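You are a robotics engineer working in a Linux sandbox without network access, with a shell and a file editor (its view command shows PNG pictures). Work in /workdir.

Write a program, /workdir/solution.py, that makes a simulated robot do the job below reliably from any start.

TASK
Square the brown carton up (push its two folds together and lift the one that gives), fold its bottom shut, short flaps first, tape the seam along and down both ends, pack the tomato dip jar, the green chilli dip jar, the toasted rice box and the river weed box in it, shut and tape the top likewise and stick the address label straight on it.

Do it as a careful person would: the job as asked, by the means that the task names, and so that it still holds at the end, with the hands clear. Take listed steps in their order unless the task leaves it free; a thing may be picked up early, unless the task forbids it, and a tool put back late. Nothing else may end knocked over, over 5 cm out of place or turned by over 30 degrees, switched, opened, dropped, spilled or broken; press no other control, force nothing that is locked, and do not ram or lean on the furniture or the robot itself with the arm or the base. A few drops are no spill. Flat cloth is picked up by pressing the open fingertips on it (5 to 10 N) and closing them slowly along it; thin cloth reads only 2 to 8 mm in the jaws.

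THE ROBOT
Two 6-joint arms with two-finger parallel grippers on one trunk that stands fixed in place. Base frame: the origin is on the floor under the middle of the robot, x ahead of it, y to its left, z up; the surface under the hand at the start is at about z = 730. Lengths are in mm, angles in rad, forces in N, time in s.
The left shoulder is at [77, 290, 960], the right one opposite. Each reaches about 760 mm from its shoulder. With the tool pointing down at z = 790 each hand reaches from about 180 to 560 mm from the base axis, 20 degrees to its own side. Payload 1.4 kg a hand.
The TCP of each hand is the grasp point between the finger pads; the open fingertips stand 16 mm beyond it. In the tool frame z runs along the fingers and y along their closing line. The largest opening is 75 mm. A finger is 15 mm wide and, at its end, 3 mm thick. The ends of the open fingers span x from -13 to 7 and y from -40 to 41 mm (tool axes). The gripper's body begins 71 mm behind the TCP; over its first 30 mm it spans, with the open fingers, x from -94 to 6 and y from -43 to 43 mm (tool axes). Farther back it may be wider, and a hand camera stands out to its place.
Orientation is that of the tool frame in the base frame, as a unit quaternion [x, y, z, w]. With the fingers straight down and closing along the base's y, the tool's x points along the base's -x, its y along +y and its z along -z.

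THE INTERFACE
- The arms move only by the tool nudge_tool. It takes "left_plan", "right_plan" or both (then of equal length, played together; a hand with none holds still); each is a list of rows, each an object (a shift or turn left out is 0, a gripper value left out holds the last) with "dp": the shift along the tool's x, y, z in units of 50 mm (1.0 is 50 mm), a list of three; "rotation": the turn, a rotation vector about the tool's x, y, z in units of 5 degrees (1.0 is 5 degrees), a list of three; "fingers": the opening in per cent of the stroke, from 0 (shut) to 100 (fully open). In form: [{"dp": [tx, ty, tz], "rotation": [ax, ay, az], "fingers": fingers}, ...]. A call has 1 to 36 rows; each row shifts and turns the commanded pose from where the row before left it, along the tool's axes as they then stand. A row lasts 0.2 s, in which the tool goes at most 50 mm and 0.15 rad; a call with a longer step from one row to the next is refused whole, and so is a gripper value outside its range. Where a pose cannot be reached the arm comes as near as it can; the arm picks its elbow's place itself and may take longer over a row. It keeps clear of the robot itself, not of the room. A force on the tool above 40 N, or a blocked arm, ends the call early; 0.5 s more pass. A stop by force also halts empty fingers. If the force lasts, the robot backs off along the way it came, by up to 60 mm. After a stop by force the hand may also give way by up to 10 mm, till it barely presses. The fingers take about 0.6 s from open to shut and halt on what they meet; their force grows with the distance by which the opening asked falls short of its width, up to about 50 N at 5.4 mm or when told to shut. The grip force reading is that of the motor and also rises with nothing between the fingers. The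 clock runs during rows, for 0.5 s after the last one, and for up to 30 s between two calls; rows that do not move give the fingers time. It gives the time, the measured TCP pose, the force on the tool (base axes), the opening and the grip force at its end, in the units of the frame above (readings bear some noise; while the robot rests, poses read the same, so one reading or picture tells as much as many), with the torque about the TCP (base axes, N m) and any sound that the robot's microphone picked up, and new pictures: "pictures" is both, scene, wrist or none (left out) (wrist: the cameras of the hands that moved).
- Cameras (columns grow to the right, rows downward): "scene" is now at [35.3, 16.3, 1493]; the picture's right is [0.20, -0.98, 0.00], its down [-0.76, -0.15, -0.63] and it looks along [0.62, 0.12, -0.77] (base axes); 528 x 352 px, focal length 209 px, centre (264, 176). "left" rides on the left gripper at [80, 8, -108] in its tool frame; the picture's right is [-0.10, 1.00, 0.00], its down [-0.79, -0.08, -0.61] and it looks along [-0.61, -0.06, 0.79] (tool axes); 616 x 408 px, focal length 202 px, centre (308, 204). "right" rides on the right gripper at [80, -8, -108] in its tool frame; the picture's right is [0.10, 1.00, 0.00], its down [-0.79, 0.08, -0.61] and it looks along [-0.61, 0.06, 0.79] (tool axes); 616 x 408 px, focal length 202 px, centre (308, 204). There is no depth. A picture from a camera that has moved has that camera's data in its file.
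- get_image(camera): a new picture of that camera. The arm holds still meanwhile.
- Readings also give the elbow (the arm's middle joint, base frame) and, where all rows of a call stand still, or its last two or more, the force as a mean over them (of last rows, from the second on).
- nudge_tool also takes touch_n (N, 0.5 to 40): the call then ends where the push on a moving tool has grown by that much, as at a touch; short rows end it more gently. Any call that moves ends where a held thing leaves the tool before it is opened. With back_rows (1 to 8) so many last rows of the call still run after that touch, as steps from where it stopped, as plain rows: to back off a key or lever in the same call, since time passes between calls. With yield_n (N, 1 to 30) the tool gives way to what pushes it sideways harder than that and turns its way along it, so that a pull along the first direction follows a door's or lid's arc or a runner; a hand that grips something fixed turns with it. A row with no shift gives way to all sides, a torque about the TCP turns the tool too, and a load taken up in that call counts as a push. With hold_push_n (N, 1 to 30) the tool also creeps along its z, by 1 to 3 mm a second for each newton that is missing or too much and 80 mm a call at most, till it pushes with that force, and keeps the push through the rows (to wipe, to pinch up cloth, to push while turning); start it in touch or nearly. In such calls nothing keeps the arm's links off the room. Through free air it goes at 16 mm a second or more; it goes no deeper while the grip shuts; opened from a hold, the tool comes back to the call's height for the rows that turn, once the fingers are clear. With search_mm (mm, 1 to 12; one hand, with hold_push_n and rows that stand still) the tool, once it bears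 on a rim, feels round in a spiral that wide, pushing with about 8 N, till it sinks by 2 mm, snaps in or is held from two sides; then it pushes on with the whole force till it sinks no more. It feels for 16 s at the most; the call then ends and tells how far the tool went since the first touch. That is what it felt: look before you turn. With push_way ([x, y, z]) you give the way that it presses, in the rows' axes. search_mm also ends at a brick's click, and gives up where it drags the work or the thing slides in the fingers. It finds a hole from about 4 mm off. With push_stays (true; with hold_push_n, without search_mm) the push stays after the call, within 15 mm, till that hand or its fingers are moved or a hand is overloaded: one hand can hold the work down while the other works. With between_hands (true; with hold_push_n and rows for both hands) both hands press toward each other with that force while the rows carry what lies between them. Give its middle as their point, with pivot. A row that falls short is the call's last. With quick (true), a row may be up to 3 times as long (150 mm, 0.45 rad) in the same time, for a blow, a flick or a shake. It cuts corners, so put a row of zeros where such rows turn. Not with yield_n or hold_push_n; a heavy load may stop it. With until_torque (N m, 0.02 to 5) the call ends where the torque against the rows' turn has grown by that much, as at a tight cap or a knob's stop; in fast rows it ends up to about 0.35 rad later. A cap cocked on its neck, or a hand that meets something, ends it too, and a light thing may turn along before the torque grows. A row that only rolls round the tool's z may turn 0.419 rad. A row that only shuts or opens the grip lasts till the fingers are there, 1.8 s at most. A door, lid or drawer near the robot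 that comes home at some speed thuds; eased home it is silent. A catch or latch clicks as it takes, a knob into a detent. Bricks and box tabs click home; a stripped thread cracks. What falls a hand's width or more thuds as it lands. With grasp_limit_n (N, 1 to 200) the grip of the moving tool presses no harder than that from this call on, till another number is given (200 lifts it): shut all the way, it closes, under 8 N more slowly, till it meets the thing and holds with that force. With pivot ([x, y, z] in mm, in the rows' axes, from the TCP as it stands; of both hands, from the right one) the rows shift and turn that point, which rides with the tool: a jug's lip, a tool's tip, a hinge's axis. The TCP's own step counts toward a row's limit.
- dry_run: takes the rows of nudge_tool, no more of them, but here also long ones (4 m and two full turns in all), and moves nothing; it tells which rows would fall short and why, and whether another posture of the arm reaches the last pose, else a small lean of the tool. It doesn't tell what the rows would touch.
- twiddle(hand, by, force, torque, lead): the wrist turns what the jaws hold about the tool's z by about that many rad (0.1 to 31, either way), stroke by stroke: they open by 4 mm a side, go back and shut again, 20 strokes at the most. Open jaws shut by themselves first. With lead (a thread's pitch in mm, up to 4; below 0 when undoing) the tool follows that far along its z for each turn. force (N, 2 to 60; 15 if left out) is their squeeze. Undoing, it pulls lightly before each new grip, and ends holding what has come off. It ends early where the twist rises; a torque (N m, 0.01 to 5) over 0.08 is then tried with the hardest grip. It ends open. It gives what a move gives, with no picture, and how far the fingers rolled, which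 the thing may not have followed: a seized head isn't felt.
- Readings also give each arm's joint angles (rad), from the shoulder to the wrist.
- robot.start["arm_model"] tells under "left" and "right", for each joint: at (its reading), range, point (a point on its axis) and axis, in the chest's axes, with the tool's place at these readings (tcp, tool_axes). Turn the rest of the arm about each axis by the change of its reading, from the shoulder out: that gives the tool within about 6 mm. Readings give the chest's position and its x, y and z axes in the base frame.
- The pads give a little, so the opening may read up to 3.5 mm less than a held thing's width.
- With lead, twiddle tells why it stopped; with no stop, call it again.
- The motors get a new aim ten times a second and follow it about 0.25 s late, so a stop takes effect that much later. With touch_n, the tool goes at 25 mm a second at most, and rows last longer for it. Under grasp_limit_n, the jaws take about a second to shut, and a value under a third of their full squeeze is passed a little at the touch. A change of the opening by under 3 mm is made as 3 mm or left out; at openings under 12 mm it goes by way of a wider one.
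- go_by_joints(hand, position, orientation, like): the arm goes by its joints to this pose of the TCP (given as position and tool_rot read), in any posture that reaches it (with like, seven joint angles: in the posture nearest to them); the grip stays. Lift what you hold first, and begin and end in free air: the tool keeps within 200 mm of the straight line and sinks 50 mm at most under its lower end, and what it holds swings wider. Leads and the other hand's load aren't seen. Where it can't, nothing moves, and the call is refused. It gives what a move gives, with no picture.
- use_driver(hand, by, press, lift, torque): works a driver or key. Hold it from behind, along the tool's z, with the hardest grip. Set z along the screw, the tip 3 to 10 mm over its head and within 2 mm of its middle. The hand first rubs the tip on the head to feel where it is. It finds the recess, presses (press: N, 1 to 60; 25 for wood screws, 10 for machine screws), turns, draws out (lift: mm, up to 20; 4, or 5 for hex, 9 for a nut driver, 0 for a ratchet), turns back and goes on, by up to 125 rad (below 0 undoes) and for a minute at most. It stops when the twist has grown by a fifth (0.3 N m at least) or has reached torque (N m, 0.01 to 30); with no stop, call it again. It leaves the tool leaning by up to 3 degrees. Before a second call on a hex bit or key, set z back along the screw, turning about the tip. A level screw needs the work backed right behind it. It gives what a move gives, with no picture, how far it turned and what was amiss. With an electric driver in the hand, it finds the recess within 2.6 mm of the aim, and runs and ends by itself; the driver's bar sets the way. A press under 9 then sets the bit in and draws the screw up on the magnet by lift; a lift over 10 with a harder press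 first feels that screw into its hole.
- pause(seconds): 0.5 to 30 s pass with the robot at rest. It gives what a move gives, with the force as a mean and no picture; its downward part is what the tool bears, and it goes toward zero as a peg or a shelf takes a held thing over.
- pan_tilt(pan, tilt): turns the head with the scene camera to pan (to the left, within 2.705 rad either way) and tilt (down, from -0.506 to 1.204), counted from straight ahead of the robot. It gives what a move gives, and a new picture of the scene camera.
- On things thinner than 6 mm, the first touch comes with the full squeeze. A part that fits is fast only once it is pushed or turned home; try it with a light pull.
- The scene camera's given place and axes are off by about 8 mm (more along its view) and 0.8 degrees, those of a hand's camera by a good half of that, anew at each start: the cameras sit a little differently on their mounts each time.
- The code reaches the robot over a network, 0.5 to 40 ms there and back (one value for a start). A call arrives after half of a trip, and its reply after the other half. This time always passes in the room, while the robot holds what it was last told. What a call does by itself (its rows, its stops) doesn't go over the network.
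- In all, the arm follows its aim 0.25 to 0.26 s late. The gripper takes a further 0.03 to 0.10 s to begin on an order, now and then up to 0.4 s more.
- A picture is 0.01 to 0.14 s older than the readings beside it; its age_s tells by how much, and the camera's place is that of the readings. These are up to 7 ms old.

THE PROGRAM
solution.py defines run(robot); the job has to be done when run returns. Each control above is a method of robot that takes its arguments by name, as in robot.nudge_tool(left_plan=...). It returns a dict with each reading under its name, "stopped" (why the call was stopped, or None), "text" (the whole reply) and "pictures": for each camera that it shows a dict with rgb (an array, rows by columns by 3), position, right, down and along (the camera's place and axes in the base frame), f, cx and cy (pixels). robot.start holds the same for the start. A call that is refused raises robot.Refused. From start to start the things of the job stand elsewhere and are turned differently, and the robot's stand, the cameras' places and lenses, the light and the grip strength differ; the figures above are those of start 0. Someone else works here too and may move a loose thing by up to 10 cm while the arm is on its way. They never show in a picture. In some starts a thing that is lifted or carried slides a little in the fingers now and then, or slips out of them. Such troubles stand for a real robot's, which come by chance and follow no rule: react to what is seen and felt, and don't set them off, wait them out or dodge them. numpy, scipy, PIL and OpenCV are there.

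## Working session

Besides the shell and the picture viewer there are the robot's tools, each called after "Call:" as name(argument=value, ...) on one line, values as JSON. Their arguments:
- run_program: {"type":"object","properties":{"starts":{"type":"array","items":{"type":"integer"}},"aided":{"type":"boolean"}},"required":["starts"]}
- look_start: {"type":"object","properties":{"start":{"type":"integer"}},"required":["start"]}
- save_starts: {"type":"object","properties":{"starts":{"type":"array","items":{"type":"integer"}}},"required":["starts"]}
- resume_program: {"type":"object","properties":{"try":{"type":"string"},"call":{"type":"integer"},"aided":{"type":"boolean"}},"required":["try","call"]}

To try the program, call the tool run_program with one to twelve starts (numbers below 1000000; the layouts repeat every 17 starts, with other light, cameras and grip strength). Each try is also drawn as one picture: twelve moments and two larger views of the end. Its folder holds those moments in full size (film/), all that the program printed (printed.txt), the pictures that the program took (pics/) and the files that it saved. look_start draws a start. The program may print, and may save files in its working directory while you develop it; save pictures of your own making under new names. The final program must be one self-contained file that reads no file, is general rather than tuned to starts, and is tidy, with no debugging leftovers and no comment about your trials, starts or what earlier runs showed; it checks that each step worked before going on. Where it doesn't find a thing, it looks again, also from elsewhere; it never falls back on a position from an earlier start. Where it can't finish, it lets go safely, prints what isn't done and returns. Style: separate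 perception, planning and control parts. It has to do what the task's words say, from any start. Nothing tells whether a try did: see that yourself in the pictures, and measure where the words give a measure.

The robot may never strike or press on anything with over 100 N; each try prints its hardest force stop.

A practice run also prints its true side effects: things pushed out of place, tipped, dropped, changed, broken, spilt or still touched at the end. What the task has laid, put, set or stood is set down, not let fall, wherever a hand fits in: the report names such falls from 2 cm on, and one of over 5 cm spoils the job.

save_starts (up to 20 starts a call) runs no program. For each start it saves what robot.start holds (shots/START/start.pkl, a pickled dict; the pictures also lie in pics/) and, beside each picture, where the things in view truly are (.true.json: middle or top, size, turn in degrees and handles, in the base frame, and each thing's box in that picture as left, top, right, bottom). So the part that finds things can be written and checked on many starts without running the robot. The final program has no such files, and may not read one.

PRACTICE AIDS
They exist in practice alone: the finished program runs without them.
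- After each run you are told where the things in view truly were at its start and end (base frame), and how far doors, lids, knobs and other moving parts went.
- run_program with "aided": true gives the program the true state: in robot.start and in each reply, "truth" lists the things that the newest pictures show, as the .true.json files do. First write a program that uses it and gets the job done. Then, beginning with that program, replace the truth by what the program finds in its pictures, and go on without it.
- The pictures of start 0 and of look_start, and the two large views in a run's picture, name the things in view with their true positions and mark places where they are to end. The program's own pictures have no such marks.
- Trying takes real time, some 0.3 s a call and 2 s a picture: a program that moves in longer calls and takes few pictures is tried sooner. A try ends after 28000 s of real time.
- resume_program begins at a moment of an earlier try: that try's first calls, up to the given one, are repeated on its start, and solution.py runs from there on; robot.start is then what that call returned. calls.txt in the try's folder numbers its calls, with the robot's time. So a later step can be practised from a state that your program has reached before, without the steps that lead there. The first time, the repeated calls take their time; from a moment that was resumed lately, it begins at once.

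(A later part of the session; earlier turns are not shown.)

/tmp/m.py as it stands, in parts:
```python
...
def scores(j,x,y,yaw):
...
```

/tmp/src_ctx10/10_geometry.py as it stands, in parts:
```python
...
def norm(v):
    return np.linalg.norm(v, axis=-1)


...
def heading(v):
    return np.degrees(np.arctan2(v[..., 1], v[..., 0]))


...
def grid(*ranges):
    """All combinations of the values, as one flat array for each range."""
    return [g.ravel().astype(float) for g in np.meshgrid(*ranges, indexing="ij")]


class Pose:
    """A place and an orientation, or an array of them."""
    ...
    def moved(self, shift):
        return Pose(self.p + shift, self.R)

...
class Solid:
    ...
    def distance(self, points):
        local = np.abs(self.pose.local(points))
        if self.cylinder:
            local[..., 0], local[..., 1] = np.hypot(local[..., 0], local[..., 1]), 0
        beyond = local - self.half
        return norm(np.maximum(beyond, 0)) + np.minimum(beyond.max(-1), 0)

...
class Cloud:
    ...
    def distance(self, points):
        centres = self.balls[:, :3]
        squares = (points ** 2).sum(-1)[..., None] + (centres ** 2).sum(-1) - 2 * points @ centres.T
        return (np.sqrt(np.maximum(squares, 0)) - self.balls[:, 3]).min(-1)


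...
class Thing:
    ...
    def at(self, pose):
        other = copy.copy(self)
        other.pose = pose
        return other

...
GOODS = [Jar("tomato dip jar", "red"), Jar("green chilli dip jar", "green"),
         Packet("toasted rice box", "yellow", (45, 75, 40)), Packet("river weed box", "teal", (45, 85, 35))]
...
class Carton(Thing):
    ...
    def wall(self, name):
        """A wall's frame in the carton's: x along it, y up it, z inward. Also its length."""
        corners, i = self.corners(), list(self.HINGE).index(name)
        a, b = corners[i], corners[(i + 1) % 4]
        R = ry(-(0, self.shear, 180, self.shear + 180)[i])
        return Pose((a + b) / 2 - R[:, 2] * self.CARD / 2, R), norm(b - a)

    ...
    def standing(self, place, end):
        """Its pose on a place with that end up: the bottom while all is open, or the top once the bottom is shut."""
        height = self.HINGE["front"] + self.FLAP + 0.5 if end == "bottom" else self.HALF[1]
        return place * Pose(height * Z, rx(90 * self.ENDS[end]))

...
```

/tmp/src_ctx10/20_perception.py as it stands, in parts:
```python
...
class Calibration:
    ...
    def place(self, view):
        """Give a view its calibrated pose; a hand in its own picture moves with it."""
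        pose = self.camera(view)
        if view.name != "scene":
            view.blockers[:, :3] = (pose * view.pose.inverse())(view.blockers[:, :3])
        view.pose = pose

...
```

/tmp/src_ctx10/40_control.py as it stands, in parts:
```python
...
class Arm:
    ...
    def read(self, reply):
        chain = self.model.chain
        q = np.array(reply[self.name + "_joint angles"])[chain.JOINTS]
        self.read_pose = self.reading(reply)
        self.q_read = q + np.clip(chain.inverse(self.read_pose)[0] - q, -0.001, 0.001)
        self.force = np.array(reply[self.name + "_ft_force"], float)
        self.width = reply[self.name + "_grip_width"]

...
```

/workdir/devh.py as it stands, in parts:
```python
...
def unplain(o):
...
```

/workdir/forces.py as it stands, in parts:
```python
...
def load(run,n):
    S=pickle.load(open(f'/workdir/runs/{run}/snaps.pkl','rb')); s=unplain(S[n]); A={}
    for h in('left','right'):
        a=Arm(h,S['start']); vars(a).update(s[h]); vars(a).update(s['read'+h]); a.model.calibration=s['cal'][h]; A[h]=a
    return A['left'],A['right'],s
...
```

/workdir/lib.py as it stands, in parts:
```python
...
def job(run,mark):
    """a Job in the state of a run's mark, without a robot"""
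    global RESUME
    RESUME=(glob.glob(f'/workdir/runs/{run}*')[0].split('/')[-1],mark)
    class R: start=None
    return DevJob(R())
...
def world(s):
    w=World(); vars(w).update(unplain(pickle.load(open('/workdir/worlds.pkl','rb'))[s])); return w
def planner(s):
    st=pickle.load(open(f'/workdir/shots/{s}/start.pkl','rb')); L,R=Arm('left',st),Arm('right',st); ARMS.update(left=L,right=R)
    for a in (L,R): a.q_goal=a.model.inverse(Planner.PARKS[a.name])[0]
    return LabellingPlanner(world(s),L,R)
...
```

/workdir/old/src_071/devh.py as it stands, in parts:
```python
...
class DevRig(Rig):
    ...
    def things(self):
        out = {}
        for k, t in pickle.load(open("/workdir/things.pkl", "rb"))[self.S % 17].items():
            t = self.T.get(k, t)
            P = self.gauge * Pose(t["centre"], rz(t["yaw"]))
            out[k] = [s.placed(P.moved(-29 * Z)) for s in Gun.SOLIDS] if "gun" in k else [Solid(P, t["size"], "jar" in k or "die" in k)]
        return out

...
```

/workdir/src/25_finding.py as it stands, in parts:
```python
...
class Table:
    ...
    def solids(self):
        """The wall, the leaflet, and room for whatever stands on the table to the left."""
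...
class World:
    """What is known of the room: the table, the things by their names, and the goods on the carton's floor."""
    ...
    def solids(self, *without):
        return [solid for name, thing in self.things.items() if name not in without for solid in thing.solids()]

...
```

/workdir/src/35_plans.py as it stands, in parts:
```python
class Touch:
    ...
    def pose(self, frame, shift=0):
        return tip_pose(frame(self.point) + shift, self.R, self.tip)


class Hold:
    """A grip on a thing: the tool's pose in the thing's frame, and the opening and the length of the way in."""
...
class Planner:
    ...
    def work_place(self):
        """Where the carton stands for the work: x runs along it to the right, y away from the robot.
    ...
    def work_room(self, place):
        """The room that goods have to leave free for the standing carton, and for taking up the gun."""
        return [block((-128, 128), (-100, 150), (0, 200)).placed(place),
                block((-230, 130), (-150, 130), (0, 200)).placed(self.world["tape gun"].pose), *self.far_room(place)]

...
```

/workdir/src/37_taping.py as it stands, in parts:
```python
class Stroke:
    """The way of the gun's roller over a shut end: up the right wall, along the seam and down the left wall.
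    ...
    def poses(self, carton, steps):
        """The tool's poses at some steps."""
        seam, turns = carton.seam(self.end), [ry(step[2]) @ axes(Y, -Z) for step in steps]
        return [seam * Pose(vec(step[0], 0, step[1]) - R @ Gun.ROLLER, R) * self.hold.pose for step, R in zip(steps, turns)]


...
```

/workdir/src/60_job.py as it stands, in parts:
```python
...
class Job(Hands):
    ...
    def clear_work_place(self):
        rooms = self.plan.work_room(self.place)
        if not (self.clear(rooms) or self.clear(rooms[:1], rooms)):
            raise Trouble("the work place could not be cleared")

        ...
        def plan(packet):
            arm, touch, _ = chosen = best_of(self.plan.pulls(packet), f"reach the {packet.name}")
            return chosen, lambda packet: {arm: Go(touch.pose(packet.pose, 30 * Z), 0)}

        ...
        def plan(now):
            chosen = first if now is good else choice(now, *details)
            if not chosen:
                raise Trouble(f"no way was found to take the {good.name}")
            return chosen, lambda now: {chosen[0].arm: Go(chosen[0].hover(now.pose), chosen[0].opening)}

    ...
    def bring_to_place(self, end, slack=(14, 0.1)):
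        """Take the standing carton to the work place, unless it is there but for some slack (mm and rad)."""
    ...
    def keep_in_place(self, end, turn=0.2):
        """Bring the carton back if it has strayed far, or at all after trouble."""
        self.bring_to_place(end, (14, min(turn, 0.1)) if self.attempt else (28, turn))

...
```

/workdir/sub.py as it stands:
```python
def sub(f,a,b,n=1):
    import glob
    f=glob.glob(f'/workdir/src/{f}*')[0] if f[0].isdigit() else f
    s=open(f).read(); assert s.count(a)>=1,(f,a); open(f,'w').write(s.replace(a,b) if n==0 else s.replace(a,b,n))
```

```bash
cd /workdir && cat > /tmp/e.py <<'EOF'
from sub import sub
sub('35', '''        """Where the carton stands for the work: x runs along it to the right, y away from the robot.

        It leaves room for the carton as it is turned over, and for the tape gun at its right wall."""
        x, y, yaw = grid(range(420, 541, 5), range(-200, -69, 5), (-47, -50, -53, -56))''',
'''        """Where the carton stands for the work, with room to turn it over: x runs along it to the right, y away from the robot."""
        x, y, yaw = grid(range(470, 541, 5), range(-200, -69, 5), (-47, -50, -53, -56))''')
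sub('35', '''        gun = places(np.column_stack(grid((180, 210, 240, 270), (-30, 30), (110,))))
''', '')
sub('35', '''        cost += 2 * np.maximum(0, 20 - distance(fixed, sweep).min(1)) + np.maximum(0, 20 - distance(fixed, gun)).sum(1)''',
'''        cost += 2 * np.maximum(0, 20 - distance(fixed, sweep).min(1))''')
sub('37', '''    def stroke(self, end):''', '''    def taping_place(self, end, place):
        """The work place, or a place to the left of it if the gun has no room at the carton's right wall."""
        carton, stroke = self.world["carton"], Stroke(end, Hold(self.right, Pose(), 0, 0), 0)
        fixed = self.world.solids("table", "carton", "tape gun", *[good.name for good in GOODS])
        shifts = np.column_stack(grid(range(-30, 1, 10), range(0, 91, 10), (0,)))
        gap = np.min([self.world["tape gun"].gap(fixed, pose.moved(shifts)) for pose in
                      stroke.poses(carton.at(carton.standing(place, end)), stroke.first[:2])], 0)
        print(end, np.round(gap.reshape(4,-1)))
        return place.moved(shifts[np.argmin(norm(shifts) + 10 * np.maximum(0, 10 - gap))])

    def stroke(self, end):''')
EOF
python /tmp/e.py; diff /tmp/src_ctx10/35_plans.py src/35_plans.py | head -40
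cat > /tmp/s.py <<'EOF'
from lib import *
import pickle
cals,worlds=pickle.load(open('/tmp/fz/pool.pkl','rb'))
P=planner(0)
import io,contextlib
for i,(S,W) in enumerate(worlds):
    w=World(); vars(w).update(unplain(W)); P.world=w
    pl=P.work_place()
    o=io.StringIO()
    with contextlib.redirect_stdout(o):
        r=[P.taping_place(e,pl).p-pl.p for e in ('bottom','top')]
    print(i,S,pl.p[:2],round(heading(pl.R[:,0])),r)
    if np.abs(r).max()>0: print(o.getvalue())
EOF
python - < /tmp/s.py
```

```text
153,154c153,154
<         """Where the carton stands for the work: x runs along it to the right, y away from the robot."""
<         x, y, yaw = grid(range(470, 541, 5), range(-200, -99, 5), (-47, -50, -53, -56))
---
>         """Where the carton stands for the work, with room to turn it over: x runs along it to the right, y away from the robot."""
>         x, y, yaw = grid(range(470, 541, 5), range(-200, -69, 5), (-47, -50, -53, -56))
309c309
<     def upend(self, end, place):
---
>     def upend(self, carton, end, place):
312,313c312,313
<         It is the wall, the hold in the flap's frame, the flap's bend at the start, and the goal."""
<         carton, options = self.world["carton"], []
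---
>         It is the wall, the hold in the flap's frame, the flap's bend at the start, and the goal; or None."""
>         options = []
319c319
<             demand = Demand(self.space(arm, 70, other=None), [entry.backed(back) for back in (55, 25, 0)], 8, 0.15)
---
>             demand = Demand(self.space(arm, 70, put=[carton], other=None), [entry.backed(back) for back in (55, 25, 0)], 8, 0.15)
331c331,343
<         return best_of(options, "stand the carton up")
---
>         return best_of(options, "stand the carton up") if options else None
> 
>     def upending_place(self, end, place):
>         """The nearest free pose for the lying carton from which it can be stood up."""
>         carton, others = self.world["carton"], self.world.solids("table", "carton")
>         dx, dy, turn = grid((20,), (-110, -70, 0, 50), (-15, 0, 15))
>         goals = Pose(carton.pose.p + np.column_stack([dx, dy, 0 * dx]), rz(turn) @ carton.pose.R)
>         balls = carton.balls(carton.pose)
>         gap = (distance(others, goals[:, None](balls[:, :3])) - balls[:, 3]).min(1)
>         for i in np.argsort(np.abs(dy) + 4 * np.abs(turn) + 20 * np.maximum(0, 8 - gap)):
>             if (dy[i] or turn[i]) and self.upend(carton.at(goals[i]), end, place):
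>                 return goals[i]
>         raise Trouble("no way was found to stand the carton up")
0 0 [ 485. -130.] -50 [array([0., 0., 0.]), array([0., 0., 0.])]
1 1 [ 485. -130.] -50 [array([0., 0., 0.]), array([0., 0., 0.])]
2 2 [ 485. -130.] -50 [array([-10.,  10.,   0.]), array([-30.,  40.,   0.])]
bottom [[21. 27. 33. 40. 46. 52. 59. 65. 71. 78.]
 [14. 21. 27. 33. 40. 46. 52. 59. 65. 71.]
 [ 8. 14. 21. 27. 33. 40. 46. 52. 59. 65.]
 [ 1.  8. 14. 21. 27. 33. 40. 46. 52. 59.]]
top [[-12.  -5.   1.   7.  14.  20.  26.  33.  39.  45.]
 [-18. -12.  -5.   1.   7.  14.  20.  26.  33.  39.]
 [-24. -18. -12.  -5.   1.   7.  14.  20.  26.  33.]
 [-31. -24. -18. -12.  -5.   1.   7.  14.  20.  26.]]

3 3 [ 485. -130.] -50 [array([0., 0., 0.]), array([0., 0., 0.])]
4 4 [ 500. -130.] -50 [array([0., 0., 0.]), array([0., 0., 0.])]
5 5 [ 490. -130.] -50 [array([0., 0., 0.]), array([0., 0., 0.])]
6 6 [ 495. -130.] -50 [array([0., 0., 0.]), array([0., 0., 0.])]
7 7 [ 485. -130.] -50 [array([0., 0., 0.]), array([0., 0., 0.])]
8 8 [ 485. -130.] -50 [array([0., 0., 0.]), array([0., 0., 0.])]
9 9 [ 485. -130.] -50 [array([0., 0., 0.]), array([0., 0., 0.])]
10 10 [ 480. -130.] -50 [array([0., 0., 0.]), array([0., 0., 0.])]
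11 11 [ 485. -130.] -50 [array([0., 0., 0.]), array([0., 0., 0.])]
12 12 [ 485. -130.] -50 [array([0., 0., 0.]), array([0., 0., 0.])]
13 13 [ 510. -130.] -50 [array([0., 0., 0.]), array([0., 0., 0.])]
14 14 [ 485. -130.] -50 [array([0., 0., 0.]), array([0., 0., 0.])]
15 15 [ 485. -130.] -50 [array([0., 0., 0.]), array([0., 0., 0.])]
16 16 [ 485. -130.] -50 [array([0., 0., 0.]), array([0., 0., 0.])]
17 2 [ 485. -130.] -50 [array([-30.,  20.,   0.]), array([-30.,  70.,   0.])]
bottom [[  0.   7.  13.  19.  26.  32.  38.  45.  51.  57.]
 [ -6.   0.   7.  13.  19.  26.  32.  38.  45.  51.]
 [-13.  -6.   0.   7.  13.  19.  26.  32.  38.  45.]
 [-19. -13.  -6.   0.   7.  13.  19.  26.  32.  38.]]
top [[-32. -26. -19. -13.  -7.  -0.   6.  12.  19.  25.]
 [-38. -32. -26. -19. -13.  -7.  -0.   6.  12.  19.]
 [-45. -38. -32. -26. -19. -13.  -7.  -0.   6.  12.]
 [-51. -45. -38. -32. -26. -19. -13.  -7.  -0.   6.]]

18 3 [ 485. -130.] -50 [array([0., 0., 0.]), array([0., 0., 0.])]
19 6 [ 495. -130.] -50 [array([0., 0., 0.]), array([0., 0., 0.])]
20 8 [ 485. -130.] -50 [array([0., 0., 0.]), array([0., 0., 0.])]
21 10 [ 485. -130.] -50 [array([0., 0., 0.]), array([0., 0., 0.])]
22 11 [ 485. -130.] -50 [array([0., 0., 0.]), array([0., 0., 0.])]
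23 12 [ 485. -130.] -50 [array([0., 0., 0.]), array([0., 0., 0.])]
24 13 [ 495. -130.] -50 [array([0., 0., 0.]), array([0., 0., 0.])]
25 14 [ 485. -130.] -50 [array([0., 0., 0.]), array([0., 0., 0.])]
26 15 [ 485. -130.] -50 [array([0., 0., 0.]), array([0., 0., 0.])]
27 16 [ 485. -130.] -50 [array([0., 0., 0.]), array([0., 0., 0.])]
28 7 [ 485. -130.] -50 [array([0., 0., 0.]), array([0., 0., 0.])]
```

```bash
cd /workdir && sed -i '/print(end, np.round(gap.reshape/d' src/37_taping.py && sed -i 's/range(470, 541, 5), range(-200, -69, 5)/range(470, 541, 5), range(-200, -99, 5)/' src/35_plans.py && cat > /tmp/s.py <<'EOF'
exec(open('/tmp/m.py').read())
j=job('123_start36','tape1')
for g in GOODS: j.world.things.pop(g.name,None)
for p in [(455,-110,-50),(465,-100,-50),(475,-90,-50),(485,-80,-50),(455,-60,-50),(447,-60,-52),(447,-68,-48),(463,-52,-48),(465,-50,-50),(475,-40,-50)]:
    o=scores(j,*p); print(p,{k:round(float(v),2) for k,v in o.items() if k[:2] in('st','sh','sd','ti')})
EOF
python - < /tmp/s.py; grep -l "slide_carton" runs/1[012]*/log.txt | head -20;  cat /tmp/fz/a.txt
```

```text
(455, -110, -50) {'stb': 1.23, 'shb': 1.05, 'sdb': 0.03, 'tipb': 0.5, 'stt': 0.37, 'sht': 1.05, 'sdt': 0.22}
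(465, -100, -50) {'stb': 1.31, 'shb': 1.05, 'sdb': -0.11, 'tipb': 0.46, 'stt': 0.75, 'sht': 1.05, 'sdt': 0.15}
(475, -90, -50) {'stb': 1.41, 'shb': 1.05, 'sdb': -0.02, 'tipb': 0.59, 'stt': 1.15, 'sht': 1.05, 'sdt': 0.01}
(485, -80, -50) {'stb': 1.41, 'shb': 1.05, 'sdb': -0.06, 'tipb': 0.74, 'stt': 1.25, 'sht': 1.05, 'sdt': -0.06}
(455, -60, -50) {'stb': 1.27, 'shb': 1.05, 'sdb': -0.24, 'tipb': 0.84, 'stt': 0.37, 'sht': 1.05, 'sdt': -0.02}
(447, -60, -52) {'stb': 1.26, 'shb': 1.05, 'sdb': -0.21, 'tipb': 0.84, 'stt': 0.35, 'sht': 1.05, 'sdt': -0.08}
(447, -68, -48) {'stb': 1.06, 'shb': 1.05, 'sdb': -0.27, 'tipb': 0.84, 'stt': -9.0, 'sht': -9.0, 'sdt': -9.0}
(463, -52, -48) {'stb': 1.33, 'shb': 1.05, 'sdb': -0.2, 'tipb': 0.84, 'stt': 0.4, 'sht': 1.05, 'sdt': 0.02}
(465, -50, -50) {'stb': 1.33, 'shb': 1.05, 'sdb': -0.21, 'tipb': 0.84, 'stt': 0.75, 'sht': 1.05, 'sdt': -0.06}
(475, -40, -50) {'stb': 1.41, 'shb': 1.05, 'sdb': -0.25, 'tipb': 0.83, 'stt': 1.19, 'sht': 1.05, 'sdt': -0.14}
3 L3 50s OK MOVED tape gun [-71.5  31.2   0. ]
4 L4 52s OK
5 L5 44s OK
6 L6 34s OK MOVED tape gun [-9.6 98.5  0. ]
```

```bash
cd /workdir && cat > /tmp/e.py <<'EOF'
from sub import sub
sub('37', 'grid(range(-30, 1, 10), range(0, 91, 10), (0,))', 'grid((-20, -10, 0), range(0, 91, 10), (0,))')
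sub('60', '''    def clear_work_place(self):
        rooms = self.plan.work_room(self.place)
''', '''    def clear_work_place(self, place):
        rooms = self.plan.work_room(place)
''')
sub('60', '''                self.clear_work_place()
                return self.bring_to_place(end)''', '''                self.clear_work_place(self.place)
                return self.bring_to_place(end, self.place, (14, 0.1))''')
sub('60', '''    def bring_to_place(self, end, slack=(14, 0.1)):
        """Take the standing carton to the work place, unless it is there but for some slack (mm and rad)."""
        goal = self.carton.standing(self.place, end)''', '''    def bring_to_place(self, end, place, slack):
        """Take the standing carton to a place, unless it is there but for some slack (mm and rad)."""
        goal = self.carton.standing(place, end)''')
sub('60', '''            self.clear_work_place()
            if self.world.packed''', '''            self.clear_work_place(place)
            if self.world.packed''')
sub('60', '''    def keep_in_place(self, end, turn=0.2):
        """Bring the carton back if it has strayed far, or at all after trouble."""
        self.bring_to_place(end, (14, min(turn, 0.1)) if self.attempt else (28, turn))''', '''    def keep_in_place(self, end, place=None, turn=0.2):
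        """Bring the carton back if it has strayed far, or at all after trouble."""
        self.bring_to_place(end, place or self.place, (14, min(turn, 0.1)) if self.attempt else (28, turn))''')
sub('63', 'self.keep_in_place(end, 0.065)', 'self.keep_in_place(end, plan.taping_place(end, self.place), 0.065)')
EOF
python /tmp/e.py; grep -n "__len__\|__bool__\|__getitem__" src/10_geometry.py; grep -n "bring_to_place\|keep_in_place\|clear_work" devh.py fake.py; cat devh.py | sed -n 1,140p
```

```text
128:    def __getitem__(self, index):


# ---------------------------------------------------------------- dev only
import pickle, os, sys, time, traceback
np.set_printoptions(precision=1, suppress=True, linewidth=200)
KEEP = ("command", "q_command", "q_goal", "lead", "push", "trim", "fingers", "load", "held", "holds", "adrift", "told_fingers", "read_pose", "q_read", "force", "width")
LOG, ARMS = [], {}


def plain(o):
    if isinstance(o, Arm): return ("Arm", o.name)
    if isinstance(o, Pose): return ("Pose", o.p.copy(), o.R.copy())
    if isinstance(o, dict): return {k: plain(v) for k, v in o.items()}
    if isinstance(o, (list, tuple)): return type(o)(plain(v) for v in o)
    if hasattr(o, "__dict__") and type(o).__name__ in globals(): return ("Obj", type(o).__name__, plain(vars(o)))
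    return copy.deepcopy(o)


def unplain(o):
    if isinstance(o, tuple) and o and isinstance(o[0], str):
        if o[0] == "Arm": return ARMS[o[1]]
        if o[0] == "Pose": return Pose(o[1], o[2])
        if o[0] == "Obj":
            x = object.__new__(globals()[o[1]]); vars(x).update(unplain(o[2])); return x
    if isinstance(o, dict): return {k: unplain(v) for k, v in o.items()}
    if isinstance(o, (list, tuple)): return type(o)(unplain(v) for v in o)
    return o


def log(*a): LOG.append(f"[{DevRig.n}] " + " ".join(map(str, a)))
def say(*a): log(*a); print(LOG[-1])


def describe(t):
    if t is None: return "None"
    o = f"{t.name[:6]} {t.pose.p.round(0)} yaw {heading(t.pose.R[:, 0]):.0f}"
    if isinstance(t, Carton):
        o += f" Y{(100 * t.pose.R[:, 1]).round(0)} sh {t.shear:.0f} " + " ".join(f"{w[0].upper()}{e[0]}={a:.0f}" for (w, e), a in t.flaps.items() if abs(a) > 2.5)
    return o


def true_carton(seen):
    T = {tuple(k.split()[2:4]): t for k, t in seen.items() if k.startswith("brown carton") and "inside" not in k}
    if len(T) < 3: return None
    c = Carton(Pose(), 90)
    for k, t in T.items():
        if k in c.flaps: c.flaps[k] = t["now"]
        if k[1:] == ("wall",): c.shear = 180 - t["now"] if k[0] == "back" else t["now"]
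    P = c.panels(); A = [P[k or ("front", "wall")].pose.p for k in T]; B = [t["centre"] for t in T.values()]
    for k, t in T.items():
        if k in c.flaps: A.append(c.flap(*k).p); B.append(t["pivot"])
    A, B = np.array(A), np.array(B, float)
    R = Rotation.align_vectors(B - B.mean(0), A - A.mean(0))[0].as_matrix()
    return c.at(Pose(B.mean(0) - R @ A.mean(0), R))


class DevRig(Rig):
    n = 0

    def __init__(self, robot):
        super().__init__(robot); ARMS.update(self.arms); self.views, self.seen = open("views.pkl", "wb"), {}

    def call(self, control, **k):
        r = super().call(control, **k); DevRig.n += 1; self.last = r
        if r.get("truth"): self.seen = {t["name"]: t for t in r["truth"]}
        for l in r["text"].split("\n"):
            if l and not l.startswith(("stopped", "taken", "time", "left_", "right_", "chest", "head", "pictures", "left joints", "right joints", "truth")) and "so far" not in l: log("   >>", l[:200])
        if r.get("stopped"): log("   STOP", r["stopped"][:200])
        return r

    def play(self, steps, options):
        try: super().play(steps, options)
        finally: log("    ", *[f"{a.name[0].upper()} {a.pose(FINGERTIP).round(0)} lag{(a.goal(FINGERTIP) - a.pose(FINGERTIP)).round(0)}" + f" p{a.push.round(0)} F{a.force.round(0)}" * bool(a.push.any()) + f" w{a.width:.1f}" + f" J{np.abs(a.q_command - a.q_read).max():.2f}@{np.abs(a.q_command - a.q_read).argmax()}" * bool(np.abs(a.q_command - a.q_read).max() > .11) for a in steps])

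    def look(self, camera):
        v = super().look(camera)
        pickle.dump(plain(dict({k: x for k, x in vars(v).items() if k != "cache"}, n=self.n, truth=self.last.get("truth"))), self.views)
        return v


class DevJob(Job):
    def __init__(self, robot):
        real, self.snaps = robot.start, {}
        self.S = int(os.getcwd().split("start")[-1].split("/")[0]) if "start" in os.getcwd() else START
        if RESUME:
            self.snaps = pickle.load(open(f"/workdir/runs/{RESUME[0].replace('*', str(self.S))}/snaps.pkl", "rb"))
            robot.start = self.snaps["start"]
        self.snaps["start"] = robot.start
        super().__init__(DevRig(robot)); robot.start = real
        if RESUME:
            s = unplain(self.snaps[RESUME[1]]); DevRig.n = s["n"]
            self.snaps = {k: v for k, v in self.snaps.items() if k == "start" or v["n"] <= s["n"]}
            for h, a in self.rig.arms.items(): vars(a).update(s[h]); a.model.calibration = s["cal"][h]
            self.rig.calibration.scene = s["cal"]["scene"]; vars(self.world).update(s["world"]); vars(self).update(s["job"])
        find = self.eyes.find

        def logged(thing, *arms, **k):
            seen = find(thing, *arms, **k); t = ""
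            if isinstance(thing, Carton): t = describe(true_carton(self.rig.seen))
            else: t = [(v["centre"], v["yaw"], v["tilt"]) for n, v in self.rig.seen.items() if n.endswith(thing.name)]
            log("find", [a.name for a in arms], describe(seen), "| moved", seen and (seen.pose.p - thing.pose.p).round(0), "| TRUE", t)
            return seen
        self.eyes.find = logged

    def mark(self, name, loud=True):
        s = {h: {k: getattr(a, k) for k in KEEP} for h, a in self.rig.arms.items()}
        s.update(n=DevRig.n, cal={"scene": self.rig.calibration.scene, **{h: a.model.calibration for h, a in self.rig.arms.items()}}, world=vars(self.world),
                 job={k: v for k, v in vars(self).items() if k not in ("rig", "left", "right", "world", "eyes", "plan", "snaps", "S", "_names") and not callable(v) or isinstance(v, Pose)})
        self.snaps[name] = plain(s); (say if loud else log)("==", name)

    MARKS = "survey square up1 fold1 tape1 up2 tomato chilli rice weed fold2 tape2 stuck label".split()

    def steps(self):
        steps = super().steps(); self._names = {s[0]: m for s, m in zip(steps, self.MARKS)}
        return steps[self.MARKS.index(RESUME[1]) + 1 if RESUME else 0:self.MARKS.index(STOP) + 1 if STOP else None]

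    def persist(self, words, method, *details):
        def logged(*a):
            try: return method(*a)
            except Exception as e:
                log(traceback.format_exc()) if not isinstance(e, Trouble) else 0
                log("!!", self._names.get(words, words), repr(e)[:150], *[f"{f.name}:{f.lineno}" for f in traceback.extract_tb(e.__traceback__)[1:]])
                if self.attempt + 1 >= TRIES: raise SystemExit
                raise
        done = super().persist(words, logged, *details)
        if done and words in self._names: self.mark(self._names[words], False)
        return done

    def peek(self, tag="", cam="scene"):
        self.rig.look(cam); log(tag, "TRUE", describe(true_carton(self.rig.seen)))

    def save(self):
        pickle.dump(self.snaps, open("snaps.pkl", "wb")); self.rig.views.flush()
        open("log.txt", "w").write("\n".join(LOG) + "\n"); print("calls", DevRig.n)


def _trace(cls, *names):
    for name in names:
        def wrapped(self, *a, _f=getattr(cls, name), _n=name, **k):
            t = time.process_time(); r = _f(self, *a, **k)
```

```bash
cd /workdir && cat src/50_hands.py src/64_packing.py src/38_packing.py src/45_eyes.py
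```

```text
class Hands:
    """The moves that all steps are made of."""

    def __init__(self, rig):
        self.rig, self.left, self.right = rig, rig.left, rig.right
        self.world, self.origins, self.lost = World(), {}, []
        self.eyes, self.plan = Eyes(rig, self.world), LabellingPlanner(self.world, rig.left, rig.right)

    def move(self, arm, way, **options):
        self.rig.move(**{arm.name: way}, **options)

    def move_all(self, ways, **options):
        self.rig.move(**{arm.name: way for arm, way in ways.items()}, **options)

    def bear(self, legs, **options):
        self.rig.bear(**{arm.name: leg for arm, leg in legs.items()}, **options)

    def go(self, arm, to, opening=None, **room):
        """Take a hand through free air to a pose or a posture."""
        q = to if isinstance(to, np.ndarray) else arm.model.inverse(to)[0]
        widest = arm.opening if opening is None else max(opening, arm.opening)
        if np.abs(q - arm.q_goal).max() < 0.01 and opening is None:
            return
        space = self.plan.space(arm, widest, **room)
        if arm.held is None:
            space.held = np.vstack([hand_balls(part * widest)[:FINGER_BALLS] for part in (0, 0.5)])
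        laden = arm.holds is not None and arm.holds[0].name in self.origins
        way = laden and space.first_free(self.plan.carrying_ways(arm, arm.model.forward(q)))
        way = [Go(posture, opening) for posture in way or space.route(arm.q_goal, q)]
        if opening is not None and opening < widest - 3:
            first = way[0].to
            way.insert(0, Go(arm.q_goal + (first - arm.q_goal) * 50 / max(50, arm.goal.gap(arm.model.forward(first))[0])))
        self.move(arm, way, speed=100 if laden else 230, spin=0.7)
        if arm.adrift or np.abs(arm.q_goal - arm.q + arm.trim).max() > 0.02 or arm.trim.any():
            self.rig.anchor(arm)
        if opening == 0:
            self.check_empty(arm)

    def check_empty(self, arm):
        """Make sure that fingers which were told to shut have caught nothing."""
        before = np.inf
        while 1.5 < arm.width < before - 1:
            before = arm.width
            self.rig.move(**{arm.name: Go()}, rest=2)
        if arm.width > 1.5:
            self.rig.grip(arm, arm.width + 20)
            raise Trouble(f"the {arm.name} fingers shut on something")

    def park(self, *arms):
        for arm in arms:
            self.go(arm, Planner.PARKS[arm.name])

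    def locate(self, thing, *arms, **options):
        """A thing as it is now. If it is not seen, the hands make way and then look for it themselves."""
        seen = self.eyes.find(thing, *arms, **options)
        idle = [arm for arm in (self.right, self.left) if not arm.busy]
        if not seen and idle:
            self.park(*idle)
            seen = self.eyes.find(thing, **options)
        for arm in idle * (not seen):
            for q in self.plan.lookouts(arm, thing.pose.p, 2, (220, 380), 30):
                self.go(arm, q)
                seen = seen or self.eyes.find(thing, arm, **options)
            self.park(arm)
            if seen:
                break
        if not seen:
            raise Trouble(f"the {thing.name} was not found")
        return seen

    def approach(self, name, plan, **options):
        """Bring hands to their places before a thing, anew if it is then seen elsewhere.

        The plan takes the thing and gives what was chosen, and a function that gives for
        the thing a waypoint for each hand. Returns the thing and what was chosen."""
        for _ in range(4):
            thing = self.world[name]
            chosen, hover = plan(thing)
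            legs = hover(thing)
            self.park(*[arm for arm in (self.left, self.right) if arm is not next(iter(legs)) and not arm.busy])
            for arm, leg in legs.items():
                self.go(arm, leg.to, leg.opening)
            goals = [arm.q_goal for arm in legs]
            seen = self.locate(thing, *legs, **options)
            length, angle = thing.pose.gap(seen.pose)
            if length < 14 and angle < 0.14:
                for (arm, leg), q in zip(hover(seen).items(), goals):
                    if arm.q_goal is not q:
                        self.go(arm, leg.to, leg.opening)
                self.move_all(hover(seen), speed=80)
                self.rig.settle(*legs)
                return seen, chosen
        raise Trouble(f"the {name} does not stay in its place")

    def drag(self, start, goal, touches, force):
        """Press fingertips on a thing that they hover over, and lead its frame from a start to a goal."""
        def legs(frame, height, pushes):
            return {arm.name: Go(touch.pose(frame, height * Z), push=pushes[arm], at=touch.tip) for arm, touch in touches.items()}
        weight = {arm: -force * Z for arm in touches}
        self.rig.move(**legs(start, 0, {arm: 0 * Z for arm in touches}), speed=50)
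        self.rig.bear(**legs(start, 0, weight))
        count = 1 + int(max(norm(goal(touch.point) - start(touch.point)) for touch in touches.values()) / 30)
        frames = [slide(start, goal, part) for part in np.linspace(0, 1, count + 1)]
        friction = dict.fromkeys(touches, 0.4 * force)
        for before, after in zip(frames, frames[1:]):
            ways = {arm: unit(after(touch.point) - before(touch.point) + 1e-6 * X) for arm, touch in touches.items()}
            self.rig.move(**legs(after, 0, {arm: weight[arm] + friction[arm] * ways[arm] for arm in touches}), speed=80)
            for arm, touch in touches.items():
                friction[arm] = np.clip(friction[arm] + 0.7 * arm.error(touch.tip) @ ways[arm], 0, force)
        self.rig.bear(**{arm.name: Go(arm.pose, push=0 * Z, at=touch.tip) for arm, touch in touches.items()})
        self.move_all({arm: arm.goal.moved(30 * Z) for arm in touches})

    def grasp(self, thing, hold):
        """Close in on a thing that the hand hovers before, and grip it."""
        arm, pose = hold.arm, thing.pose * hold.pose
        self.move(arm, pose.backed(20), speed=110)
        self.rig.settle(arm, within=1.5, tries=1)
        self.move(arm, pose, speed=60)
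        self.rig.grip(arm, 0, grasp_limit_n=thing.SQUEEZE)

    def pick(self, thing, hold):
        arm = hold.arm
        self.grasp(thing, hold)
        if abs(arm.width - thing.GIRTH) > 8:
            self.release(hold)
            raise Trouble(f"the grip missed the {thing.name}")
        arm.take(thing, Hold(arm, hold.pose, min(hold.opening, 64), hold.way_in))
        self.origins[thing.name] = self.world.things.pop(thing.name).pose
        self.move(arm, arm.pose.moved(30 * Z), speed=80)

    def set_down(self, arm, goal, height=30):
        """Carry what a hand holds to a pose and let it go there."""
        thing, hold = arm.holds
        pose = goal * hold.settled(0.5)
        self.go(arm, pose.moved(height * Z))
        self.rig.settle(arm, within=1.5)
        self.move(arm, pose.moved(-3 * Z), speed=50)
        arm.unload()
        self.move(arm, pose)
        self.release(hold)
        return self.world.put(thing.at(goal))

    def lift_off(self, arm, touch):
        """Ease a pressing fingertip and raise it."""
        self.bear({arm: Go(arm.pose, push=0 * Z, at=touch.tip)})
        self.move(arm, arm.goal.moved(30 * Z))

    def release(self, hold):
        arm = hold.arm
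        self.rig.grip(arm, hold.opening)
        arm.holds = arm.held = None
        arm.unload()
        self.move(arm, arm.goal.backed(hold.way_in), speed=110)

    def let_go(self, arm):
        """Open a hand wherever it is. A thing that it has lost is taken to lie under it, till it is seen."""
        thing, hold = arm.holds
        self.rig.grip(arm, 24)
        arm.holds = arm.held = None
        arm.unload()
        if thing.name in self.origins:
            under = arm.pose * hold.pose.inverse()
            self.lost.append(self.world.put(thing.at(on_table(*under.p[:2], heading(under.R[:, 0])))))

    def grip_card(self, hold):
        self.rig.grip(hold.arm, 0, grasp_limit_n=Carton.SQUEEZE)
        if not 1.0 < hold.arm.width < 6:
            self.release(hold)
            raise Trouble("the grip missed the flap")
        hold.arm.holds = (self.world["carton"], hold)

    # ---------------------------------------------------------------- packing

    def pack(self, name):
        """Put a good into the carton, by way of a place nearer to the right hand if it cannot take it where it is."""
        self.keep_in_place("top")
        for _ in range(6):
            good = self.world[name]
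            if self.carton.contains(good):
                return self.world.pack(good)
            fetched = self.fetch(good, self.plan.packing)
            if fetched:
                self.put_in(*fetched)
            elif not (self.carry(good, self.plan.staging) or self.get_at(good, self.plan.work_room(self.place))):
                break
        raise Trouble(f"the {name} is not in the carton")

    def put_in(self, arm, goal):
        """Lower the good that a hand holds to its goal on the carton's floor, and look at it there."""
        good, hold = arm.holds
        self.go(arm, self.plan.way_in(good, goal)[0] * hold.pose)
        self.rig.settle(arm)
        self.eyes.check_grip(arm)
        floor = self.locate(self.carton, arm, spread=Carton.LOOSE).floor()
        way = [pose * hold.pose for pose in self.plan.way_in(good, goal)]
        self.move(arm, way[0])
        for pose in way[1:-1]:
            if arm.lag[2] < -14:
                raise Trouble(f"something is in the way of the {good.name}")
            self.rig.settle(arm, within=2, tries=1)
            self.move(arm, pose, speed=70)
        self.move(arm, way[-1].moved(4 * Z), speed=30)
        arm.unload()
        self.move(arm, Go())
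        if arm.lost_hold:
            raise Trouble(f"the {good.name} slipped out of the fingers")
        self.rig.grip(arm, good.GIRTH + 10)
        arm.holds = arm.held = None
        self.move(arm, [way[-1].moved(30 * Z), *way[2::-1]], speed=110)
        self.eyes.find(self.world.put(good.at(floor * Pose(goal.p * (1, 1, 0), rz(heading(goal.R[:, 0]))))), arm)


class PackingPlanner(TapingPlanner):
    """Plans how the right hand puts the goods into the carton. They keep to the left, out of the right flap's sweep.

    The hand is nearly as long as the carton: its body has to pass the right flap's edge, and later its camera the left one's.
    So a slot is a place on the floor, and the places over which the good is lowered at first and at last."""
    SLOTS = {"tomato dip jar": ((-77, 46), (-67, 40), (-67, 40)), "green chilli dip jar": ((-77, -28), (-67, -24), (-67, -24)),
             "toasted rice box": ((0, 44), (-16, 39), (2, 40)), "river weed box": ((0, -17), (-16, -17), (2, -17))}
    DESCENT = ((195, 20), (140, 12), (100, 4), (75, 0), (65, 0), (35, 0), (8, 0))

    def way_in(self, good, goal):
        """A good's poses from over the carton down to its goal, which is in the frame of the carton's floor.

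        High up, the hand cannot point straight down, so the good leans toward the robot at first."""
        floor, (slot, first, last) = self.world["carton"].floor(), vec(*self.SLOTS[good.name])
        return [floor * Pose(goal.p + (*((first if height > 70 else last) - slot), height), rx(lean) @ goal.R)
                for height, lean in self.DESCENT] + [floor * goal]

    def packing_grips(self, good):
        """The grip that fits best into the carton, in each of a good's like turns, and the good's goal with each.

        The hand tilts to lift its camera over the left flap, and leans away from the long wall. The other flaps give a little."""
        carton = self.world["carton"].folded({(wall, "top"): 0 for wall in Carton.HINGE})
        (x, y), (half_width, _, half_height), jar = self.SLOTS[good.name][0], good.shape[0].half, isinstance(good, Jar)
        tilt, lean, yaw = grid((3, 6, 9, 12, 15), range(-8, 13, 4), range(-30, 31, 10) if jar else (0,))
        grips = Pose(np.tile((0, 0 if jar else 6, 2 * half_height - 1), (len(tilt), 1)), down(90, -tilt))
        goals = Pose(np.column_stack([0 * lean + x, 0 * lean + y, half_width * np.abs(sin(lean))]), rx(np.sign(y) * lean) @ rz(yaw - 90))
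        giving = carton.folded({(wall, "top"): -9 for wall in ("front", "right", "back")})
        space = self.space(self.right, 45, skip=[carton.name, good.name], other=None)
        space.solids += [panel.placed(carton.pose) for (_, end), panel in giving.panels().items() if end != "bottom"]
        space.solids += [solid.placed(carton.floor()) for packed in self.world.packed for solid in packed.solids()]
        way = [pose * grips for pose in self.way_in(good, goals)]
        wrist = Space(self.right.model, 45, [], carton.solids(), free_balls=len(hand_balls(0)))
        demands = [Demand(space, way[:-1], 16, 0.15), Demand(space, way[-1:], 3, 0.15), Demand(wrist, way[-1:], 20, 0.15)]
        row = choose(f"pack the {good.name}", demands, np.abs(lean) / 100 + tilt / 200)
        turns = Pose(R=rz(np.arange(0, 360, 20 if jar else 180)))
        return turns * grips[row], goals[row] * turns.inverse()

    def packing(self, good):
        """The hold and the goal for a good, or None if it cannot be taken in that way where it is."""
        grips, goals = self.packing_grips(good)
        options = [(score, Hold(self.right, grips[row], opening, 70), goals[row]) for opening, penalty in self.openings(good)
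                   for row, score in ranked([self.pick_demand(good, self.right, good.pose * grips, opening)], penalty)
                   if score > 0.15]
        return best_of(options, "take a good") if options else None

    def staging(self, good):
        """A hold on a good, and a pose on the table from which the right hand can pack it. None if there is none."""
        grips, _ = self.packing_grips(good)
        spots, costs = self.free_spots(good, (), ())
        near = norm((spots.p - self.right.model.chain.base)[:, :2]) < 510
        poses = spots[near][:, None] * grips
        demand = self.pick_demand(good, self.right, Pose(poses.p.reshape(-1, 3), poses.R.reshape(-1, 3, 3)), self.openings(good)[1][0])
        merit = demand.merits().reshape(-1, len(grips.p)).max(1)
        return self.carry(good, spots[near], np.where(merit > 0.5, costs[near] - 1.5 * merit, np.inf))


class Eyes:
    """Takes pictures and keeps the world up to date with them."""
    HEAD = ((-0.25, 0.95), (0.3, 0.85), (-0.8, 1.0))

    def __init__(self, rig, world):
        self.rig, self.world = rig, world

    def screened(self, views, name):
        for view in views:
            view.screens = self.world.solids("table", "surroundings", "label feeder", name)
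        return views

    def allowed(self, name):
        """A test for places at which a thing of that name may be."""
        others = self.world.solids("table", "surroundings", "carton", name)
        return lambda point: self.world.table.in_use(point) and (
            name == "address label" or distance(others, vec(*point[:2], TABLE + 20)) > 0)

    def search(self, view, thing):
        fit = search(self.screened([view], thing.name)[0], thing, self.allowed(thing.name))
        return fit and fit.thing

    def fit(self, views, thing, spread=leeway(10, 6), reach=20):
        """The thing near where it is thought to be, or None."""
        fit = Fit(self.screened(views, thing.name), thing, spread, reach)
        return fit if fit.quality > 0.6 and fit.count > 10 else None

    def find(self, thing, *arms, spread=leeway(10, 6)):
        """A thing as some hands' cameras and the scene camera show it now, or None."""
        views = [self.rig.look(arm.name) for arm in arms]
        fit = self.fit(views, thing, spread) if views and not isinstance(thing, Carton) else None
        if fit is None or fit.count < 25:
            views.append(self.rig.look("scene"))
            fit = self.fit(views, thing, spread)
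        if fit is None and isinstance(thing, Carton):
            fit = self.fit(views, thing, leeway(30, 6), 50)
            fit = fit and self.fit(views, fit.thing, spread)
        for view in views[::-1] * (fit is None):
            guess = self.search(view, thing)
            fit = guess and self.fit(views, guess, spread)
            if fit:
                break
        if fit and isinstance(thing, Carton) and (better := misjudged_flaps(views, fit.thing)):
            fit = self.fit(views, fit.thing.folded(better), spread) or fit
        return fit and self.world.put(fit.thing)

    def refresh(self):
        """Note which of the loose things that the scene camera sees have been moved."""
        view = self.rig.look("scene")
        for name in ("tape gun", *[good.name for good in GOODS]):
            if name in self.world.things and not self.fit([view], self.world[name], leeway(3, 3), 8):
                self.world.put(self.search(view, self.world[name]) or self.world[name])

    def find_among(self, guesses):
        """The carton in that one of some states, the likeliest first, which the scene camera bears out best. Or None."""
        view, found = self.screened([self.rig.look("scene")], "carton")[0], []
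        for rank, guess in enumerate(guesses):
            fits = [self.fit([view], start, Carton.LOOSE) for start in (guess, self.search(view, guess)) if start]
            found += [(fit.quality - 0.02 * rank, fit.thing) for fit in fits if fit]
        return self.world.put(best_of(found, "see the carton")[0]) if found else None

    def check_grip(self, arm):
        """See how a thing has slid in the fingers. Tells whether it was seen there."""
        thing, hold = arm.holds
        if arm.lost_hold:
            raise Trouble(f"the {thing.name} slipped out of the fingers")
        arm.held = None
        views = [self.rig.look(arm.name), self.rig.look("scene")]
        expected = Gripped(thing, hold.pose, arm.pose)
        fit = self.fit(views, expected, thing.SLIP, 14) or self.fit(views[:1], expected, thing.SLIP, 14)
        arm.take(thing.at((fit.thing if fit else expected).pose), hold)
        return fit is not None

    def taped_share(self, camera, end, side):
        """The part of an end's seam (side 0), or of its tail on the right (-1) or the left (1) wall, that shows tape.

        Tape is less blue than the card beside it, in any light."""
        view = self.rig.look(camera)
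        fit = self.fit([view], self.world["carton"], leeway(4, 2), 10)
        seam = (fit.thing if fit else self.world["carton"]).seam(end)
        x, y, z = grid([side * Carton.HALF[0]], (-12, 12), range(-12, -37, -8)) if side else grid(range(-90, 91, 10), (-12, 12), [0])
        track, beside = seam(np.column_stack([x, y, z])), seam(np.column_stack([x, 4 * y, z]))
        seen, warmth = view.sees(track) & view.sees(beside), -np.diff(view.chroma())[..., 0]
        if seen.mean() < 0.5:
            raise Trouble("the tape could not be seen")
        track, beside = (view.sample(warmth, view.project(points[seen])[0]) for points in (track, beside))
        return np.mean(track - np.median(beside) > 0.17)

    def find_table(self):
        """Find the table and what can be seen on it. Returns the picture."""
        for pan, tilt in self.HEAD:
            self.rig.call("pan_tilt", pan=pan, tilt=tilt)
            view = self.rig.look("scene")
            try:
                self.world.set_table(Table(view))
            except Trouble:
                continue
            for kind in (Carton(), Gun(), Label(), *GOODS):
                self.discover(view, kind)
            return view
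        raise Trouble("the table was not found")

    def discover(self, view, kind):
        thing = self.search(view, kind)
        if isinstance(thing, Carton):
            thing = right_way_round(view, thing)
            thing.turns = range(-45, 46, 9)
        if isinstance(thing, Label):
            thing = thing.at(thing.pose * Pose(R=rz(180 * (thing.pose.R[:, 1] @ self.world.table.pose.R[:, 0] < 0))))
            self.world.put(thing.feeder())
        return thing and self.world.put(thing)

    def calibrate(self, first, views):
        """Calibrate with the things that stayed put from a first scene picture to now. False if the carton did not."""
        last, things = self.rig.look("scene"), []
        for name in ("carton", "tape gun", "address label", *[good.name for good in GOODS]):
            fits = [name in self.world.things and self.fit([view], self.world[name]) for view in (first, last)]
            if all(fits) and np.all(np.less(fits[0].thing.pose.gap(fits[1].thing.pose), (4, 0.1))):
                things.append(self.world[name])
            elif name == "carton":
                return False
        views, before = [first, *views], first.pose
        first.screens = []
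        if len(self.rig.calibration.fit(views, things[:1], 18)) < 0.6 * len(views):
            return False
        for thing in things[1:]:
            thing.pose = Pose(first.at_height(first.project(thing.pose.p, before)[0], thing.pose.p[2]), thing.pose.R)
        for doubt in (5, 2):
            self.rig.calibration.fit(views, things, doubt)
        if "address label" in self.world.things:
            self.world.put(self.world["address label"].feeder())
        for arm in self.rig.arms.values():
            arm.q_goal = arm.model.true_joints(arm.q_command)
        return True
```

```bash
cd /workdir && for d in runs/12[0-3]_start*; do grep -H -E "STOP.*(left the|leaves|lost|slip)|!!.*slipped" $d/log.txt | head -4 | sed 's#runs/##; s#/log.txt##' | cut -c1-210; done; cat /tmp/fz/a.txt
```

```text
122_start36:[98]    STOP stopped in row 2 (left hand): the held thing left the tool; the commanded pose is now the measured one
122_start39:[1075]    STOP stopped in row 7 (right hand): the held thing left the tool; the commanded pose is now the measured one
122_start40:[329]    STOP stopped in row 9 (right hand): the held thing left the tool; the commanded pose is now the measured one
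122_start42:[541]    STOP stopped in row 4 (left hand): the held thing left the tool; the commanded pose is now the measured one
122_start42:[623]    STOP stopped in row 5 (right hand): the held thing left the tool; the commanded pose is now the measured one
122_start43:[561]    STOP stopped in row 4 (left hand): the held thing left the tool; the commanded pose is now the measured one
122_start47:[647]    STOP stopped in row 5 (right hand): the held thing left the tool; the commanded pose is now the measured one
123_start42:[415]    STOP stopped in row 5 (right hand): the held thing left the tool; the commanded pose is now the measured one
123_start42:[457]    STOP stopped in row 19 (right hand): the held thing left the tool; the commanded pose is now the measured one
123_start47:[565]    STOP stopped in row 20 (left hand): the held thing left the tool; the commanded pose is now the measured one
3 L3 50s OK MOVED tape gun [-71.5  31.2   0. ]
4 L4 52s OK
5 L5 44s OK
6 L6 34s OK MOVED tape gun [-9.6 98.5  0. ]
7 L7 42s OK
8 L8 37s OK
```

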